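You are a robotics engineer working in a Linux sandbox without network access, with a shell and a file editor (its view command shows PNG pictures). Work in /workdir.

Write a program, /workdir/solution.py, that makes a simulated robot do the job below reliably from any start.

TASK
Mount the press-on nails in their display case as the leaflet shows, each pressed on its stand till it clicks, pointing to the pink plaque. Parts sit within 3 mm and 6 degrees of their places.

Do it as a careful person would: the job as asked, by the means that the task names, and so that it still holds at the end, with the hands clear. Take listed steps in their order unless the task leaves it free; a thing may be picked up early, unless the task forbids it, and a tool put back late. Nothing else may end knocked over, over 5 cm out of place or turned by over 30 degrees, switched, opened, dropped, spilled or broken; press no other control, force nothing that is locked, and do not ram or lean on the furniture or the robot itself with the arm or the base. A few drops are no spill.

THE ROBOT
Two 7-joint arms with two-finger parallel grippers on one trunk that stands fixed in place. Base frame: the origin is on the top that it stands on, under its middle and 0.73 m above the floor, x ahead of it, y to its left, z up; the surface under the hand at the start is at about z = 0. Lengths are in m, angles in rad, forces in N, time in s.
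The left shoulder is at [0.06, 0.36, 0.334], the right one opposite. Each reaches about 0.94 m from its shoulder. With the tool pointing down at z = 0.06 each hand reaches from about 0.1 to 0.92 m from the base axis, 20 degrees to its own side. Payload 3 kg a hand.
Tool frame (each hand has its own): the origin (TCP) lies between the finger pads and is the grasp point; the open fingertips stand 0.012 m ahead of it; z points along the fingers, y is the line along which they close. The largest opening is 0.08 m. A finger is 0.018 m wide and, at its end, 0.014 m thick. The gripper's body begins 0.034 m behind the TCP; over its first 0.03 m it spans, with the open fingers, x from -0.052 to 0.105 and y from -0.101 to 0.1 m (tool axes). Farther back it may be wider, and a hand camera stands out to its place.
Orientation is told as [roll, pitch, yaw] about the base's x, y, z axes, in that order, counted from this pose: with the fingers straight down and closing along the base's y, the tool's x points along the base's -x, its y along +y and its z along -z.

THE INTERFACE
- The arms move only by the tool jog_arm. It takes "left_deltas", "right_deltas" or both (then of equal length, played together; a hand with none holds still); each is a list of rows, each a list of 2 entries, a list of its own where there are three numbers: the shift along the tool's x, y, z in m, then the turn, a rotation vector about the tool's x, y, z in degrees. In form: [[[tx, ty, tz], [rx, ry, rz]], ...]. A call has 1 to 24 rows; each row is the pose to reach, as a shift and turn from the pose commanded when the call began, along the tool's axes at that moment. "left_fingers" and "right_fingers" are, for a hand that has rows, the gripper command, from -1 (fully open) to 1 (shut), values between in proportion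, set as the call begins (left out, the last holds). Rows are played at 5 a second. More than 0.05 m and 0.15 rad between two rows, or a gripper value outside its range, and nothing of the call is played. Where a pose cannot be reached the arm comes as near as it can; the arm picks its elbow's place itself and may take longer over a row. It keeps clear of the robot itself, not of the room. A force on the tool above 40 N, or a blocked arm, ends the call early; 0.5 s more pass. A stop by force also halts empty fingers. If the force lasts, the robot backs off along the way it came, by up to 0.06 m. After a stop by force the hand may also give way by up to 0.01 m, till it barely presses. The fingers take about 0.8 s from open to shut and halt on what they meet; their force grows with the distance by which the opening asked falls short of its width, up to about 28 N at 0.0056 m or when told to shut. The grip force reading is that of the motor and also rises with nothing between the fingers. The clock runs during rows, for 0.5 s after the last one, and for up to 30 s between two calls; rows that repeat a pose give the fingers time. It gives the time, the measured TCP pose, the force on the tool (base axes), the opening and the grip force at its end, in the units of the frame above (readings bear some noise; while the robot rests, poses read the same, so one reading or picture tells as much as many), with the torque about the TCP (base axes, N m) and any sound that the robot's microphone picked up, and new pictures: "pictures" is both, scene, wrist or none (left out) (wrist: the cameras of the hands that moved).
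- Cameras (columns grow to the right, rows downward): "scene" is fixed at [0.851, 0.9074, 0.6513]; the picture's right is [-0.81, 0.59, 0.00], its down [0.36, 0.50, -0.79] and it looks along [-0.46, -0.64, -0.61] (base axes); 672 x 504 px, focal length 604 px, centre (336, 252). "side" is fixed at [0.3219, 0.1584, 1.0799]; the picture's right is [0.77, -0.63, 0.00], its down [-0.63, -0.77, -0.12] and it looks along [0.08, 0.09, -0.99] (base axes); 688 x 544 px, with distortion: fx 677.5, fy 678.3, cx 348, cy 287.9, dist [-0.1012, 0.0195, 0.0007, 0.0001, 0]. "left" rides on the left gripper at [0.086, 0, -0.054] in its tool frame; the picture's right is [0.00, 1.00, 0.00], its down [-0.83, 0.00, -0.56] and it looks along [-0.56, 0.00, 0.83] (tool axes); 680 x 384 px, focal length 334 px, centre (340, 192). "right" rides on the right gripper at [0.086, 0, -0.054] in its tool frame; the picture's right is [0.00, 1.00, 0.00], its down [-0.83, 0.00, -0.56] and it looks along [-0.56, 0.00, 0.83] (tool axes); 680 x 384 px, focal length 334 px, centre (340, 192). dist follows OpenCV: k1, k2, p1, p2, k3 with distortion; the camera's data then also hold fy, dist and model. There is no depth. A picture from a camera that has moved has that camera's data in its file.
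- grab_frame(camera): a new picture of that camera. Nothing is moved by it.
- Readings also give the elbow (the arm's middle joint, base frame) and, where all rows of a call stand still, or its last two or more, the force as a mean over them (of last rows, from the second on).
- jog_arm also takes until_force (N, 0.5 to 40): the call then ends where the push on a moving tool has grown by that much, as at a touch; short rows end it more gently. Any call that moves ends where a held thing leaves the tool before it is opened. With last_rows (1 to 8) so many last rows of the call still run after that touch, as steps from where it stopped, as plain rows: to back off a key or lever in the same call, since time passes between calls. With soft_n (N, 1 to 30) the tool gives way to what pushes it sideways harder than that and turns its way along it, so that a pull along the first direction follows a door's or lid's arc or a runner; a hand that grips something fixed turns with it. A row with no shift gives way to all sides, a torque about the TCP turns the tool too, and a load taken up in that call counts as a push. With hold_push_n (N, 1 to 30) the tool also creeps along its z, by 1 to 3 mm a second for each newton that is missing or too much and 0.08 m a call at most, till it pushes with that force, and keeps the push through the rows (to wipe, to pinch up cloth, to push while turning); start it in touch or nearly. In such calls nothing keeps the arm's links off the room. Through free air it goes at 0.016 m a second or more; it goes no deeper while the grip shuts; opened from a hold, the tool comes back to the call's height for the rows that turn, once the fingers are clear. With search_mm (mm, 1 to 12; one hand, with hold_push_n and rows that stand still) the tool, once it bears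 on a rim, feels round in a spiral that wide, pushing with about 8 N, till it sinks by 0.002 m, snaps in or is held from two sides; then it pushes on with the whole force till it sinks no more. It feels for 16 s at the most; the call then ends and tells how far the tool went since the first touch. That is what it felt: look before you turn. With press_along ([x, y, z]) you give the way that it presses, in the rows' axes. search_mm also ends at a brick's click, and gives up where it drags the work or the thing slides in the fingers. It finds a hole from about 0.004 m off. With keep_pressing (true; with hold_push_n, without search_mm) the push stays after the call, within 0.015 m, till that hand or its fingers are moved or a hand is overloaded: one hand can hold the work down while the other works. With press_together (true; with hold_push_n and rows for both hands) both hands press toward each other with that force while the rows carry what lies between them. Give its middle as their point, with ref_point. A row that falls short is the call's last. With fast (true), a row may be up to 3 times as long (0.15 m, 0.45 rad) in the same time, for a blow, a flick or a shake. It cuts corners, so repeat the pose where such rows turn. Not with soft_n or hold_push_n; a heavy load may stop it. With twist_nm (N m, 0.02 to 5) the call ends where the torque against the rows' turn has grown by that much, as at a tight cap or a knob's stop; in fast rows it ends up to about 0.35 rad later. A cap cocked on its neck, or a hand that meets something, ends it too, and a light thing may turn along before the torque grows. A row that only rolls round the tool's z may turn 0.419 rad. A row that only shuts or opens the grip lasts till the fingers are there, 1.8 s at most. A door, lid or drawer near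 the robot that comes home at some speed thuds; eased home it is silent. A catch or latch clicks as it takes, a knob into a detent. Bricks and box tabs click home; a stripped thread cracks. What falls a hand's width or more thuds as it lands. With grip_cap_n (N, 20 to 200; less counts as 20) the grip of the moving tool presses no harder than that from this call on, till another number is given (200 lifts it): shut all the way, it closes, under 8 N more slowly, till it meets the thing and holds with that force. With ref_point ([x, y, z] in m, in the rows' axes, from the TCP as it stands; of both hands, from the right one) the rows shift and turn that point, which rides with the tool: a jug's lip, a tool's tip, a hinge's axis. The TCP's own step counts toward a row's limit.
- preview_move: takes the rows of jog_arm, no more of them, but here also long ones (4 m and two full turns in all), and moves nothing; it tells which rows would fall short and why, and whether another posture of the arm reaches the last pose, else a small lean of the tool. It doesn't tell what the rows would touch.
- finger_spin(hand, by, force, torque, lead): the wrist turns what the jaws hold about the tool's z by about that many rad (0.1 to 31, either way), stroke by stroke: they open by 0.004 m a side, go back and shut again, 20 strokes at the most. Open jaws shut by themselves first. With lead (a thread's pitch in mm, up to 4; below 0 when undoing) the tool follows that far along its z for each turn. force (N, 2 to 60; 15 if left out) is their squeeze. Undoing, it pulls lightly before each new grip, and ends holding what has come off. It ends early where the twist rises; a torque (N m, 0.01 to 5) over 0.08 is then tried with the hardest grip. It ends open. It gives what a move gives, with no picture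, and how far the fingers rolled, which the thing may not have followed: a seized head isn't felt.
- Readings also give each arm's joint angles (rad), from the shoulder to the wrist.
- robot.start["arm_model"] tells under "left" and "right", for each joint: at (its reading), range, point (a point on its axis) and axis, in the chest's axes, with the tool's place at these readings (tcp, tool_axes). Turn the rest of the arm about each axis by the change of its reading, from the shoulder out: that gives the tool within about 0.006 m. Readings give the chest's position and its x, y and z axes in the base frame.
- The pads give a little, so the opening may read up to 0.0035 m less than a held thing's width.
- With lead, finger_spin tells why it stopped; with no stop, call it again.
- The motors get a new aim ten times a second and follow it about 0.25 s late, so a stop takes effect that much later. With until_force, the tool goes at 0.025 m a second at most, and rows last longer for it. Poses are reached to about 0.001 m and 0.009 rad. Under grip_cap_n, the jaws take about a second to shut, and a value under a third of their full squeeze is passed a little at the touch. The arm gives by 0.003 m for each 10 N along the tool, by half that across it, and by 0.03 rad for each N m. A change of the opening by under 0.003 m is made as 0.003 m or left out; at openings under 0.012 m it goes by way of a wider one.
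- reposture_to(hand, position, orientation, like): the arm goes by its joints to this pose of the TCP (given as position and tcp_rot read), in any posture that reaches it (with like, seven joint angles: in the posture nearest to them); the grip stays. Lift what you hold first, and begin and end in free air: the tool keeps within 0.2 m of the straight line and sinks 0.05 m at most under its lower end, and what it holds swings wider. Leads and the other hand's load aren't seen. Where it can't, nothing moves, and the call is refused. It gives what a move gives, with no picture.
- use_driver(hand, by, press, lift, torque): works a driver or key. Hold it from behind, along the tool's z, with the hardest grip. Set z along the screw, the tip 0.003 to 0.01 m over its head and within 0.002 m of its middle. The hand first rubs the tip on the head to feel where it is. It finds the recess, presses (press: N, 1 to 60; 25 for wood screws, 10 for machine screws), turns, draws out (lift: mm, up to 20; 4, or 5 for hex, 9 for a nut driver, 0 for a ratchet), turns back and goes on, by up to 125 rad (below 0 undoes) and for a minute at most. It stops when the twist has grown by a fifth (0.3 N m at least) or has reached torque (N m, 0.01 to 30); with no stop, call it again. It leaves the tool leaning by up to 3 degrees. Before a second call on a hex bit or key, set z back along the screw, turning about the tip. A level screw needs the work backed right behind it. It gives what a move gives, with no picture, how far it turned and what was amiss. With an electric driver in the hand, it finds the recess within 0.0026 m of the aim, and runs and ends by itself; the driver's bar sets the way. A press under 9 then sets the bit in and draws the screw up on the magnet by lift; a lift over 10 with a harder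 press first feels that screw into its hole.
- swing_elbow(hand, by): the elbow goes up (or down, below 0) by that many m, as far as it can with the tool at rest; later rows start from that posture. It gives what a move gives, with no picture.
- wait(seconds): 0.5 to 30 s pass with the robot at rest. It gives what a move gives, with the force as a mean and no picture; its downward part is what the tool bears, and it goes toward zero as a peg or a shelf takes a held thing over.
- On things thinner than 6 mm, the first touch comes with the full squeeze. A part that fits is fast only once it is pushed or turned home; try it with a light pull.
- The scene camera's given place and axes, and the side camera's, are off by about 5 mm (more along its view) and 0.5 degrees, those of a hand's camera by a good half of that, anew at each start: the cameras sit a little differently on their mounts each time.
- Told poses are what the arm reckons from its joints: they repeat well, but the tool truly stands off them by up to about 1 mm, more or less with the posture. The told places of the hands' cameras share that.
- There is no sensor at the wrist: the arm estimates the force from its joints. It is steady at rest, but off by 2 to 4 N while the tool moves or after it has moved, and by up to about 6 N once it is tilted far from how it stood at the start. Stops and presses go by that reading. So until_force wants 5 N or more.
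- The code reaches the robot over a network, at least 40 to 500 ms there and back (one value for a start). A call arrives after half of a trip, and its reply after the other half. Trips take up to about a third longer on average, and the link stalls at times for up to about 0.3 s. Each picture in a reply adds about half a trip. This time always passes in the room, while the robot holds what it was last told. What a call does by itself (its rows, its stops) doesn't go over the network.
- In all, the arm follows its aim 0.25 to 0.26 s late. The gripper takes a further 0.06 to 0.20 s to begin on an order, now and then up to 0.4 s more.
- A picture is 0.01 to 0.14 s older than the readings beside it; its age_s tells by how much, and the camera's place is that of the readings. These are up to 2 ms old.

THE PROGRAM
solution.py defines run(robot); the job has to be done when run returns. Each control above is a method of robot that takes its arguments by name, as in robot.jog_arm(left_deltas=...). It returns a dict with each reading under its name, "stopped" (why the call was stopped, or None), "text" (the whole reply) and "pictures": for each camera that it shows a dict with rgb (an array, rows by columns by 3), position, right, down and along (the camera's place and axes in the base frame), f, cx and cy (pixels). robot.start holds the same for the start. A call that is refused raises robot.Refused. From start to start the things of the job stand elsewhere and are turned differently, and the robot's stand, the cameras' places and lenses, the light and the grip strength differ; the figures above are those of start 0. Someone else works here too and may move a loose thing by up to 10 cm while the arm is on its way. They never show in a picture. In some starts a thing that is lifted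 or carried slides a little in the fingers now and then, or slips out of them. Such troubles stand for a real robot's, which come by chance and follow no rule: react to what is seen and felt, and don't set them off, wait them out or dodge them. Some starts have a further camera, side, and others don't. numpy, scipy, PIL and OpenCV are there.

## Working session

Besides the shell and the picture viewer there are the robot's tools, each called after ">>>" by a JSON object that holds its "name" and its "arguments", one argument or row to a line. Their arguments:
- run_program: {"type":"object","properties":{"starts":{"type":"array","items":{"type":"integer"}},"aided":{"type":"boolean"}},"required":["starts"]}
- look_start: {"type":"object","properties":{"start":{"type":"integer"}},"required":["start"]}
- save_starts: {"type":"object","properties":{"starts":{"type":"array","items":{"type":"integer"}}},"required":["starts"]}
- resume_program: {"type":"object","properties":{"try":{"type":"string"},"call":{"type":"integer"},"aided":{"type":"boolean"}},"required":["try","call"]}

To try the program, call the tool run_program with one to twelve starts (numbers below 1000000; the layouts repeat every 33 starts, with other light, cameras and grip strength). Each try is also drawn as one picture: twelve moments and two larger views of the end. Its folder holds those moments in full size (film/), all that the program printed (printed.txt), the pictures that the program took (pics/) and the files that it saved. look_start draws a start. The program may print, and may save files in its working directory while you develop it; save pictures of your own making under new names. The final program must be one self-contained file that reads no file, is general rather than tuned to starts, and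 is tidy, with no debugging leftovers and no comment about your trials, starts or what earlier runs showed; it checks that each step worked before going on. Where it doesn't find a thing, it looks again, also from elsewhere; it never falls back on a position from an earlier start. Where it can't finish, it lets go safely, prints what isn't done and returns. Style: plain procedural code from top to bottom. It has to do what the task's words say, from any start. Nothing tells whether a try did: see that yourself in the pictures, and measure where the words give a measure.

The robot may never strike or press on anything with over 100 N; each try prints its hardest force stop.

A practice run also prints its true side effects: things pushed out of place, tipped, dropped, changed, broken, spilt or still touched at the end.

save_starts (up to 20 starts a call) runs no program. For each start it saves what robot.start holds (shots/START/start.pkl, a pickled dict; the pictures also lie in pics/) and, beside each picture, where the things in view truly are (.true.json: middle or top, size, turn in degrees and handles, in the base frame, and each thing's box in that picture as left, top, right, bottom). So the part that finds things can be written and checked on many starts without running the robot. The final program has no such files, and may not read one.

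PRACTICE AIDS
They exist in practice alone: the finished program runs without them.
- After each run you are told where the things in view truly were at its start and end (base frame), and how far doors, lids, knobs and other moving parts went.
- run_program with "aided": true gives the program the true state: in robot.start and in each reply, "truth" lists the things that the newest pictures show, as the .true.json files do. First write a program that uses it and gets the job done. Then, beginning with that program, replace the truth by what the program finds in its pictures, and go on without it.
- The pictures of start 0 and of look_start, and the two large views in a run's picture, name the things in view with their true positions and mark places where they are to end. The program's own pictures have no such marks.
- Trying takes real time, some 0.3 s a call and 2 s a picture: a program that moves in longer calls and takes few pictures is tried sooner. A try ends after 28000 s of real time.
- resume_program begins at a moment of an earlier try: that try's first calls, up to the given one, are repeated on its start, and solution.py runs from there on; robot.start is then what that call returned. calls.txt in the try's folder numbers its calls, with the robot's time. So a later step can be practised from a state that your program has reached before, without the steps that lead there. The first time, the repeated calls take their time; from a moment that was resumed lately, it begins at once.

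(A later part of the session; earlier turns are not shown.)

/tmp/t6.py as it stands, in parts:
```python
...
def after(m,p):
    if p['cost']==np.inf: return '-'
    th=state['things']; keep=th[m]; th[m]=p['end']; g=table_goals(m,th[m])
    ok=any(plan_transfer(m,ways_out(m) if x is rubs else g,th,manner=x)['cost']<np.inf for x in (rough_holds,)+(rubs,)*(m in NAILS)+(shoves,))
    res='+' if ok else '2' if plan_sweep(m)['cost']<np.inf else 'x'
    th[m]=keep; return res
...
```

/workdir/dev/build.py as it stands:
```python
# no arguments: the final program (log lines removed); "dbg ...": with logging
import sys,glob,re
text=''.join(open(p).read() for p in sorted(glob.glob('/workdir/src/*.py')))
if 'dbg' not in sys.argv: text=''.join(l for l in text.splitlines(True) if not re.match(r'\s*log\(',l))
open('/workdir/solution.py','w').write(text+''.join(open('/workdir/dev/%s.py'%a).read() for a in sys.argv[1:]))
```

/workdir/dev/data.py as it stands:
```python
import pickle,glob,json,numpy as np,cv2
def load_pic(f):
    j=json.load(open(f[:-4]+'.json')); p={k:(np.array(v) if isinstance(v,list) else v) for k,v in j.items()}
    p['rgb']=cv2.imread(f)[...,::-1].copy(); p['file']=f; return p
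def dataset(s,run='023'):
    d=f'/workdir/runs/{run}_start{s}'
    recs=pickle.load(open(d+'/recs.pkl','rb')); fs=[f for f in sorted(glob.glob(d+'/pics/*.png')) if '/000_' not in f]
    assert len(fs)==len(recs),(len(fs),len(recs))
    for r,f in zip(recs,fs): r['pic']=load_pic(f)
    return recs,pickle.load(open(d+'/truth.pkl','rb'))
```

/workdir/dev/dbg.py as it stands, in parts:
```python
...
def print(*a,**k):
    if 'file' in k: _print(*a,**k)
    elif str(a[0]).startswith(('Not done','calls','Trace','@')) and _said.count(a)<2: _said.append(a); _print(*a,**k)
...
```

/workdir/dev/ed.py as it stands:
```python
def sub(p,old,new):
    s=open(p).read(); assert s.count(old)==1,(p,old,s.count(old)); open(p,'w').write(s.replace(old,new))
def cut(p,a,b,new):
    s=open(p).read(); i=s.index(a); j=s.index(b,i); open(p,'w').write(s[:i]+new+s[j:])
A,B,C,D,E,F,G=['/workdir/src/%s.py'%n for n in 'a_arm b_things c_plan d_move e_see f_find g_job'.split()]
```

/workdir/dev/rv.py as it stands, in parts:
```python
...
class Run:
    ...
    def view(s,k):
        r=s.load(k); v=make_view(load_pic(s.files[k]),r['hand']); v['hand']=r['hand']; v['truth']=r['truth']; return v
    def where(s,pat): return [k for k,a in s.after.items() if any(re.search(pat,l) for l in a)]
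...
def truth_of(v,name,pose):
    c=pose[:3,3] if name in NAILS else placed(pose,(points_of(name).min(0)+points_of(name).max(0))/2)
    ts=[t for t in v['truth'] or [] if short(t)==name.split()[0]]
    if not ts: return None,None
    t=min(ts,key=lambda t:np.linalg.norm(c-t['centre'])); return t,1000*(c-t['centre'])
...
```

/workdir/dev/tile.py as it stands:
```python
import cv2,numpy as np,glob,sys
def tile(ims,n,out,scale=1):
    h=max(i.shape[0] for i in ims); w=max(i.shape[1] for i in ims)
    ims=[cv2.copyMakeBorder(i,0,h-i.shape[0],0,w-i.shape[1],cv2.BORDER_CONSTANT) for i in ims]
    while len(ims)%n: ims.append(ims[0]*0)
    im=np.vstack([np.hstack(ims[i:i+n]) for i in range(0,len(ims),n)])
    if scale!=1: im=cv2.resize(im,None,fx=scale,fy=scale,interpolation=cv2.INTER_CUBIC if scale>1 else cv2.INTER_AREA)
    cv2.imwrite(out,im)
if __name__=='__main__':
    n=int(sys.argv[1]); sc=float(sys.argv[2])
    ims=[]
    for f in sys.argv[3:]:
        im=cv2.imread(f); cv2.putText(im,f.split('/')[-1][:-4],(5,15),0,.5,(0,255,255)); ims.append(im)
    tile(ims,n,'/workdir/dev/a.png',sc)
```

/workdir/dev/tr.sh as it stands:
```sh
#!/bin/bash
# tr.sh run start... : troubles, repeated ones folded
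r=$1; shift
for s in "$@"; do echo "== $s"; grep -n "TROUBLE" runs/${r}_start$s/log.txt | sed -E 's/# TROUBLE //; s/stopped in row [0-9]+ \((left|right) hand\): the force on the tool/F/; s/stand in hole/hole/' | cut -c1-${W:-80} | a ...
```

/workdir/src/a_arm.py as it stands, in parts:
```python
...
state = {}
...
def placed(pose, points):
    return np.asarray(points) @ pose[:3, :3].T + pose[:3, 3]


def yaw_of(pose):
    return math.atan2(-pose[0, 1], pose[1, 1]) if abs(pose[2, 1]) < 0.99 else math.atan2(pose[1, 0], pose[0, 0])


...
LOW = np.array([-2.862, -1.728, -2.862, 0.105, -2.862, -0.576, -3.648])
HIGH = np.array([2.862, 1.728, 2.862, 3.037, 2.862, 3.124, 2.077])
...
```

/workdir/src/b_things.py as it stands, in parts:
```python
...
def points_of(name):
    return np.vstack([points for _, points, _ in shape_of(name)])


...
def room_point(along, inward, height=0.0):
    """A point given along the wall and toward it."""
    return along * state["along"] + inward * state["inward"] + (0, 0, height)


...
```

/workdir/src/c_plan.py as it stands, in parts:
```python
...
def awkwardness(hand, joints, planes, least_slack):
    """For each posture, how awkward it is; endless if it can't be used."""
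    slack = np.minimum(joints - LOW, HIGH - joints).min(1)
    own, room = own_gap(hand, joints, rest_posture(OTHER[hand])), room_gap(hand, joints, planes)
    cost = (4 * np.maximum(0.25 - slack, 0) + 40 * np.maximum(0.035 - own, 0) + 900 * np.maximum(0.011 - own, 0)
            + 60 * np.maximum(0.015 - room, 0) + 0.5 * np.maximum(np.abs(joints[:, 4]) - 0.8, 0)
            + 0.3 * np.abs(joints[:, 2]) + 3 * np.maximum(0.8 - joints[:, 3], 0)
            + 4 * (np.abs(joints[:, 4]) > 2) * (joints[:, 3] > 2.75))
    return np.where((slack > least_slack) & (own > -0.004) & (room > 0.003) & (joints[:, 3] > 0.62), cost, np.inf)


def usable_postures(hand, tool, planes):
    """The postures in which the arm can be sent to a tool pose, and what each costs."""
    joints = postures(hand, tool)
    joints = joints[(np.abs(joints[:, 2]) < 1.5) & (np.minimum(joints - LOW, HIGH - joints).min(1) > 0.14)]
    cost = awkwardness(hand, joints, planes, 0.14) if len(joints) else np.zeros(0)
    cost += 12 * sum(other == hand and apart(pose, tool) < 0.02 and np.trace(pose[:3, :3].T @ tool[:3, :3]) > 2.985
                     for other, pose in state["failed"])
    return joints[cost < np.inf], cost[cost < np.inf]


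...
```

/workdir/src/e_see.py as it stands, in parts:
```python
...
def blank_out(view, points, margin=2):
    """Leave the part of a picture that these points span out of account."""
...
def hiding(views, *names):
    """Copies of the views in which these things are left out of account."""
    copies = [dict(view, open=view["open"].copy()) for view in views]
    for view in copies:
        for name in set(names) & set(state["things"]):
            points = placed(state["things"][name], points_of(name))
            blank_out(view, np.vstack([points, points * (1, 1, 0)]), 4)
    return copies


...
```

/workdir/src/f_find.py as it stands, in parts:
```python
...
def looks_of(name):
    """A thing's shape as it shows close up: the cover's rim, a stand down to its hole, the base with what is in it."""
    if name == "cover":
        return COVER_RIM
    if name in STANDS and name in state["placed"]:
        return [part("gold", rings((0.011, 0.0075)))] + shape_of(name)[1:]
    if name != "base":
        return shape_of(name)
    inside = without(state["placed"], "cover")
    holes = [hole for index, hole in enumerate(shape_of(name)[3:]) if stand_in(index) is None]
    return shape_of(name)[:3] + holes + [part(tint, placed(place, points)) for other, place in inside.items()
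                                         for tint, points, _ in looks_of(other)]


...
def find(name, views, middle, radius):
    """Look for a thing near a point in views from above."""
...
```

```bash
cd /workdir; cat runs/072_start761/printed.txt | head -20; W=110 M=1500 dev/tr.sh 072 761 | tail -30; cat dev/k6all.sh
```

```text
Not done: blue nail
calls 986 pics 255 real 1860 cpu 302
== 761
246:hole 4 the stand 0 was laid down (test) | 330:hole 4 the stand 0 is out of reach | 530:hole 5 the stand 4 was laid down (test) | 629:hole 5 the stand 4 is out of reach | 865:red nail the red was laid down (test) | 911:red nail the cover slipped out of the fingers | 969:red nail the red doesn't go in | 1087:blue nail the blue slipped out of the fingers | 1193:blue nail there is no clear way for the right arm | 1212:blue nail can't find the blue | 1238:blue nail there is no clear way for the right arm | 1257:blue nail can't find the blue | 1430:blue nail there is no clear way for the right arm | 1468:blue nail the blue isn't where it was | 1471:blue nail there is no clear way for the right arm | 1527:blue nail the blue isn't where it was | 1594:blue nail there is no clear way for the right arm x2 | 1676:blue nail there is no clear way for the left arm 
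cd /workdir/dev; export OMP_NUM_THREADS=1
timeout 560 python3 k6.py $(seq 0 2 32) > /tmp/k6a.txt 2>&1 & timeout 560 python3 k6.py $(seq 1 2 32) > /tmp/k6b.txt 2>&1; wait; sort -n /tmp/k6a.txt /tmp/k6b.txt | cut -c1-300 | head -50
```

```bash
cd /workdir/dev; cat > /tmp/t1.py <<'E'
import sys; sys.path.insert(0,'/workdir/dev')
from rv import *
R=Run('072_start761')
ims=[]
for k in (157,158):
    v=R.view(k); print(R.after[k][:6]); print([ (t['name'],np.round(t['centre'],3)) for t in v['truth'] if 'leaf' in t['name'] or 'tip' in t['name'] or 'nail' in t['name']][:8])
    print(state['things']['leaflet'][:3,3], yaw_of(state['things']['leaflet']))
    h=hiding([v],'leaflet')[0]
    im=v['rgb'].copy(); im[h['open']==0]*=np.array([0.7,0.7,1.0]); ims.append(im)
cv2.imwrite('/tmp/v.png',np.vstack(ims)[...,::-1].clip(0,255).astype(np.uint8))
E
python3 /tmp/t1.py | cut -c1-600 | head -20
```

```text
[]
[('nail display base', array([ 0.25, -0.21,  0.01])), ('nail stand', array([ 0.18, -0.18,  0.04])), ('nail stand', array([ 0.28, -0.23,  0.04])), ('nail stand', array([ 0.32, -0.24,  0.04])), ('nail stand', array([ 0.25, -0.21,  0.04])), ('nail stand', array([ 0.21, -0.2 ,  0.04])), ('red nail tip', array([ 0.32, -0.24,  0.06])), ('blue nail tip', array([0.44, 0.09, 0.  ]))]
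[0.56 0.09 0.  ] -0.8552326647371652
["guesses blue ['0.07', '0.02', '0.01', '0.10', '0.02', '0.00', '0.04', '0.03', '0.03']", "fits blue ['0.00', '0.00']"]
[('nail display base', array([ 0.25, -0.21,  0.01])), ('nail stand', array([ 0.18, -0.18,  0.04])), ('nail stand', array([ 0.28, -0.23,  0.04])), ('nail stand', array([ 0.32, -0.24,  0.04])), ('nail stand', array([ 0.25, -0.21,  0.04])), ('nail stand', array([ 0.21, -0.2 ,  0.04])), ('red nail tip', array([ 0.32, -0.24,  0.06])), ('blue nail tip', array([0.44, 0.09, 0.  ]))]
[0.56 0.09 0.  ] -0.8552326647371652
```

View /tmp/v.png

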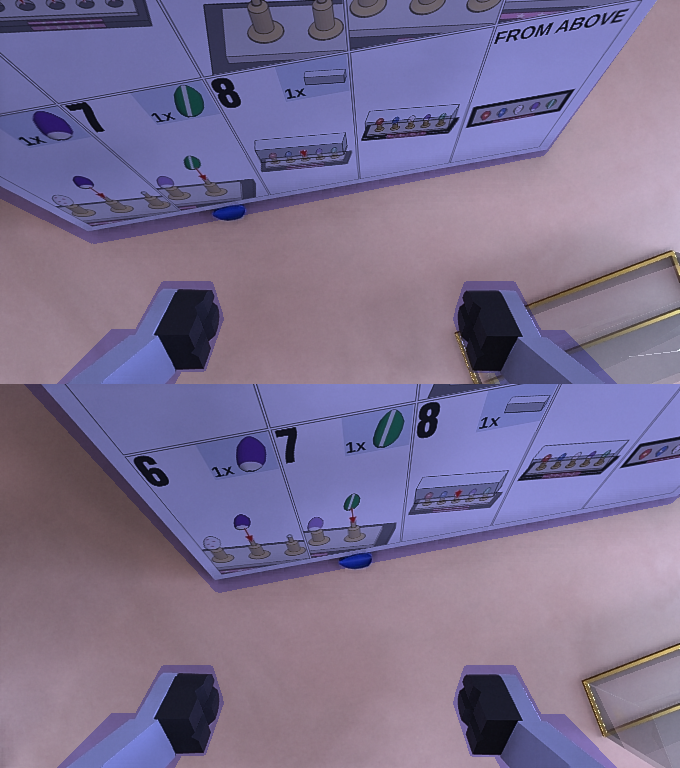

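```bash
cd /workdir; cat > /tmp/e1.py <<'E'
import sys; sys.path.insert(0,'/workdir/dev')
from ed import *
sub(C,'''    joints = joints[(np.abs(joints[:, 2]) < 1.5) & (np.minimum(joints - LOW, HIGH - joints).min(1) > 0.14)]
''','''    slack = np.minimum(joints - LOW, HIGH - joints).min(1)
    joints = joints[(joints[:, 0] > -1.9) & (np.abs(joints[:, 2]) < 1.5) & (slack > 0.14)]
''')
sub(E,'''    """Copies of the views in which these things are left out of account."""''','''    """Copies of the views in which these things are left out of account, but for the leaflet's lower margin."""''')
sub(E,'''            points = placed(state["things"][name], points_of(name))
            blank_out(view, np.vstack''','''            points = placed(state["things"][name], points_of(name).clip((-1, -0.087, -1), 1))
            blank_out(view, np.vstack''')
sub(F,'''    if name == "cover":
        found = [entry for entry in found if entry[2] is''','''    if name == "leaflet":  # it stands along the wall
        found = [entry for entry in found if abs(entry[1][:3, 0] @ state["along"]) > 0.7]
    if name == "cover":
        found = [entry for entry in found if entry[2] is''')
E
python3 /tmp/e1.py; python3 dev/build.py dbg; cat dev/off.py | head -60; ls dev | head -100 | tr '\n' ' '
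```

```text
# offline harness: program pieces + dataset views
import sys,glob,pickle,re,ast,time; sys.path.insert(0,'/workdir/dev')
for f in sorted(glob.glob('/workdir/src/*.py')): exec(compile(open(f).read(),f,'exec'))
def log(*a,**k): pass
from data import *
from tile import tile
np.set_printoptions(suppress=True,linewidth=200,precision=2)
TRUE={'nail display base':'base','clear cover':'cover','leaflet':'leaflet','nail drying block':'rack'}
def true_things(T):
    out={}; k=0
    for t in T:
        n=TRUE.get(t['name']) or (t['name'].split()[0] if 'tip' in t['name'] else None)
        if t['name']=='nail stand': n='stand %d'%k; k+=1
        if n: out[n]=at(*t['centre'][:2],t['centre'][2] if n in NAILS else t['foot_top_z'][0],math.radians(t['yaw']))
    return out
REST={True:[-1.3,-.1,0,2.3,0,.95,-.8],False:[.15,-.95,0,2.85,0,1.25,-.6]}
def setup(recs):
    near=recs[0]['near']; side=SIDE[near]
    state.update(near=near,along=np.array([1,side,0])/2**.5,inward=np.array([1,-side,0])/2**.5,mount={h:CAMERA for h in SIDE},things={},placed={},held=None,failed=[],home={}); state.update({'last seen':{},'askew':collections.Counter(),'fetches':collections.Counter(),'setbacks':0,'mistaken':[],'fumbles':collections.Counter(),'turns':collections.Counter(),'ribs':{},'clicked':set(),'base arranged':False,'rng':np.random.default_rng(0)})
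    state['table tint']={h:np.float32([.22,.03,4.8]) for h in SIDE}
def view_of(r):
    h=r['hand']; tool=pose_from(*r['pose']) if isinstance(r['pose'],tuple) else r['pose']
    state['reading']={h+'_position':tool[:3,3],h+'_tcp_rot':Rotation.from_matrix((tool@DOWNWARD)[:3,:3]).as_euler('xyz'),h+'_width':r['width'],OTHER[h]+'_joint angles':REST[OTHER[h]==state['near']]}
    v=make_view(r['pic'],h); v['tag']=r['tag']; v['hand']=h; return v
COL=dict(table=(200,170,255),white=(255,255,255),dark=(40,40,40),plaque=(255,0,255),cover=(150,150,100),gold=(0,200,255),wood=(20,70,140),red=(0,0,255),blue=(255,0,0),green=(0,160,0),purple=(160,0,130))
def tint_pic(v): return (sum(v['tints'][k][...,None]*np.float32(c) for k,c in COL.items())*(.5+.5*v['open'][...,None])).astype('uint8')
def draw(v,items,box=None,z=1,gam=.7):
    im=(255*(v['rgb'][...,::-1]/255)**gam).astype('uint8')
    if box is None: box=(0,0,680,384)
    x0,y0,w,h=[int(b) for b in box]; im=cv2.copyMakeBorder(im,200,200,200,200,0)[y0+200:y0+200+h,x0+200:x0+200+w]
    im=cv2.resize(im,None,fx=z,fy=z,interpolation=cv2.INTER_CUBIC)
    for shape,pose,*c in items:
        own,_,_=outline(v,shape,pose)
        for p in project(v,placed(pose,own)): cv2.circle(im,tuple(np.int32(((p-(x0,y0)+.5)*z-.5)*16)),int(8*z**.5),c[0] if c else (0,255,0),-1,cv2.LINE_AA,4)
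    return im
def around(v,pose,w,h=None):
    h=h or w; c=project(v,pose[:3,3]).clip((-100+w/2,-100+h/2),(780-w/2,484-h/2)); return (c[0]-w/2,c[1]-h/2,w,h)
def prepared(s,keep=lambda r:True,run='023'):
    recs,T=dataset(s,run); setup(recs)
    for h in SIDE:
        rs=[r for r in recs if r['hand']==h]
        use=[r for r in rs if r['width']>.07][:2]+[r for r in rs if r['tag'].startswith('hover') and r['width']<.05][-3:]
        if use: calibrate(h,[view_of(r) for r in use])
    return [view_of(r) for r in recs if keep(r)],true_things(T)
def slim(v,*t): return dict(v,tints={k:v['tints'][k] for k in t})
def report(groups):
    E=[]
    for G in groups:
        d=G['pose'][:3,3]-G['true'][:3,3]; tool=G['views'][0]['tool']; f=-tool[:2,1]; y=tool[:2,1]/np.linalg.norm(tool[:2,1]); x=np.array([-y[1],y[0]])
        E.append([1000*d[:2]@x,1000*d[:2]@y,1000*d[2],math.degrees(wrap(yaw_of(G['pose'])-yaw_of(G['true']))),G['ag']])
    E=np.array(E); print('toward camera, lateral, z, yaw, ag: mean',E.mean(0),'sd',E.std(0),'max',np.abs(E).max(0),'min ag %.2f'%E[:,4].min()); return E

def ribs_from(th): return {n:min(RIBS,key=lambda rib:apart(th['rack']@rib,th[n])) for n in NAILS}
a.png ask.py ask2.py b.png body.py body2.py body3.py body4.py body5.py body6.py build.py col.py cov.py cov2.py cov3.py crop.py cv.py cv1.py cv3.py data.py dbg.py drops.py e2.sh ed.py eg.py en1.py en2.py ev.sh exp2.py exp_body.py exp_cover.py exp_cover2.py exp_drag.py exp_drop.py exp_drop2.py exp_drop3.py exp_flip.py exp_gap.py exp_hand.py exp_ins.py exp_nail.py exp_ref.py exp_resume.py exp_skip.py exp_slow.py exp_snap.py exp_survey.py exp_sweep.py exp_sweep2.py exp_topple.py fake.py fe.py fs.py fu.py fu2.py fu3.py g1.py g2.py g3.py g4.py g5.py g6.py g7.py g8.py g9.py gp.py gr.py h1.py h10.py h11.py h12.py h2.py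 h3.py h4.py h5.py h6.py h7.py h8.py h9.py hist.py inhand.py it.py k1.py k2.py k3.py k4.py k5.py k6.py k6all.sh k7.py kin.py lay.png lay.py leafs.py lf.py lg.sh lib0.py lib1.py ln.sh lw1.py 
```

```bash
cd /workdir/dev; cat > /tmp/t2.py <<'E'
import sys; sys.path.insert(0,'/workdir/dev')
from rv import *
R=Run('072_start761')
vs=[R.view(k) for k in (157,158)]
state['things'].pop('blue',None)
find('blue',vs,np.array([.44,.09,0]),0.2); p=state['things'].get('blue'); print(p is not None and truth_of(vs[0],'blue',p)[1])
# false positives: for other colours, near the leaflet
for n in ('white','purple','green','red','stand 0'):
    vs=[R.view(k) for k in (157,158)]
    state['last seen'][n]=state['things'].pop(n); state['placed'].pop(n,None)
    find(n,vs,np.array([.44,.09,0]),0.2); print(n,n in state['things'] and state['things'][n][:3,3])
R=Run('071_start759')
k=R.where('found leaflet')[0]; print(k,R.after[k][:3])
vs=[R.view(j) for j in range(k-6,k+1)]
state['things']={}
find('leaflet',vs,room_point(.45,.45),.25); p=state['things']['leaflet']; print(p[:3,3],math.degrees(yaw_of(p)))
for v in vs:
    t,e=truth_of(v,'leaflet',p)
    if t: print(t['yaw'],e); break
E
python3 /tmp/t2.py 2>&1| cut -c1-400 | head -20; bash k6all.sh
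```

```text
[ 1.82 -0.44 -0.05]
white False
purple False
green False
red False
stand 0 False
9 ["guesses leaflet ['0.43', '0.35', '0.33']", "fits leaflet ['0.12', '0.24', '0.07', '0.39', '0.07', '0.04']", 'found leaflet | err -34.8 -152.1 -0.5 yaw -91 tilt 0 true tilt 0']
[0.7 0.1 0. ] -146.76177770273603
-146.0 [-2.22  4.11 -0.5 ]
0 l 93.0 35.6 SLIDE base r1.5 Rr4/-0.30 press r 4o Br4/-0.15 <white inf -> 3.7 rack> SLIDE rack r1.1 29s
1 l 11.2 6.2 <stand 1 5.6 -> 2.3 stand 1> <red inf -> 2.3 cover> 45s
2 r 39.6 25.4 SLIDE base l2.1 Br7/0.30 <green 8.8 -> 3.3 rack> SLIDE rack r0.5 23s
3 l 158.4 56.3 SLIDE base l2.5 Rr5/0.30 press r 6o <blue 10.1 -> 8.5 rack> SLIDE rack l0.4 Br7/-0.42 press b 16/0.25o Wl5/0.30 press w 6o press p 5o press g 3o Cl3/-0.45@-0.03 50s
4 l 118.6 54.8 SLIDE base l3.1 Sl5/-0.45 <stand 3 5.8 -> 4.2 stand 3> <stand 0 8.0 -> 4.0 stand 0> press r 3o <blue inf -> 5.5 rack> SLIDE rack r2.2 press b 4o <white inf -> 28.0 rack> SLIDE rack r3.0 <white 26.0 -> 22.0 white> Wr14/0.15 Wl5/0.45 press w 4o press p 4o <green inf -> 5.6 rack> SLIDE r
5 l 43.0 22.7 SLIDE base r2.9 <purple inf -> 3.0 rack> SLIDE rack r1.3 36s
6 l 38.6 16.9 SLIDE base r0.7 Sl4/-0.45 <purple 7.7 -> 2.5 rack> SLIDE rack r0.9 25s
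7 l 14.3 9.3 Bl5/-0.30 3s
8 r 12.8 7.8 <stand 1 11.3 -> 10.5 cover> Sl10/-0.70 93s
9 r 19.7 14.7 Sl6/0.75 Br5/0.15 Wr5/0.15 Cl6/-0.20@-0.09 16s
10 l 10.4 5.4 4s
11 r 27.4 17.0 SLIDE base l0.6 Wr4/0.15 28s
12 l 7.6 2.6 Sl5/0.75 <white inf -> 2.3 rack> SLIDE rack l0.4 8s
13 l 20.1 15.1 <white 7.7 -> 3.0 rack> SLIDE rack r1.6 <purple 5.8 -> 2.7 rack> SLIDE rack r1.5 Gr5/-0.30 25s
14 l 22.0 17.0 <blue inf -> 3.1 rack> SLIDE rack r1.2 <purple inf -> 2.6 rack> SLIDE rack r1.2 20s
15 r 24.1 12.1 SLIDE base l0.7 Sl4/-0.45 Sl6/-0.70 Rr4/0.30 22s
16 r 13.6 8.6 <stand 3 18.1 -> 17.2 stand 3> Sl15/1.10 Gr5/0.30 12s
17 l 31.1 18.2 SLIDE base l0.6 <purple inf -> 3.3 rack> SLIDE rack r3.2 29s
18 r 40.3 28.5 SLIDE base l2.5 Sr5/0.75 <red 5.4 -> 4.5 red> <blue 6.8 -> 5.0 blue> Wl4/0.30 Gr5/0.30 28s
19 r 27.4 21.1 SLIDE base l1.2 Br5/0.30 <white 5.2 -> 3.4 rack> SLIDE rack r1.7 23s
20 l 69.3 32.4 SLIDE base l7.0 press r 3o press b 3o press w 3o press p 4o press g 4o 28s
21 r 94.3 35.8 SLIDE base l0.6 <blue 5.5 -> 4.5 blue> <white 13.7 -> 2.6 rack> SLIDE rack r0.4 <purple 15.6 -> 4.1 purple> <green inf -> 6.8 green> press g 3o 33s
22 r 24.1 17.5 SLIDE base l1.6 Gr4/0.30 23s
23 l 84.9 41.8 SLIDE base r2.3 Rl7/0.45 press r 21/0.45 Bl5/0.30 press b 5o press w 3o 49s
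24 l 16.8 11.8 <blue inf -> 2.7 rack> SLIDE rack l1.6 5s
25 l 98.6 36.9 SLIDE base r1.8 press p 3o <green 7.8 -> 7.4 rack> SLIDE rack l0.0 Gl6/0.45 press g 9o 49s
26 r 78.2 53.6 SLIDE base l11.6 <stand 3 11.7 -> 11.3 cover> Sr10/1.10 <red 6.3 -> 6.0 red> press r 4o <blue 8.5 -> 5.3 blue> <white 9.3 -> 3.2 rack> SLIDE rack r0.3 <purple 16.5 -> 3.3 rack> SLIDE rack r0.6 <green 7.2 -> 6.0 green> 119s
27 l 19.2 13.0 SLIDE base r0.9 Br5/0.30 27s
28 l 46.3 31.6 SLIDE base r6.1 <blue inf -> 5.0 rack> SLIDE rack l1.3 Pr4/-0.15 Cr3@0.06 35s
29 l 13.8 8.8 <purple 7.1 -> 2.9 rack> SLIDE rack r2.2 3s
30 r 4.7 -0.3 2s
31 r 95.6 42.9 SLIDE base l2.0 <blue 5.2 -> 4.7 blue> <white 7.8 -> 5.3 white> <purple 7.2 -> 5.8 purple> Gr7/0.45 press g 4o 44s
32 l 11.0 6.0 4s
```

```bash
cd /workdir; python3 dev/build.py; awk 'length>120' solution.py | head; grep -n "log(" solution.py | grep -v "np.log" | head; grep -n -i "truth\|open(" solution.py | head; python3 -m pyflakes solution.py 2>&1 | head; wc -l solution.py; cp solution.py old/solution_073.py
```

```text
                 for x, y, radius in ((0.06, 0.36, 0.075), (-0.02, 0.36, 0.09), (0.052, 0.295, 0.03))] + [[0, 0, 0.042]])
976:# A tint lies along a stretch of log(red / green), log(blue / green), and within a range of log brightness,
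python3.13: No module named pyflakes
2181 solution.py
```

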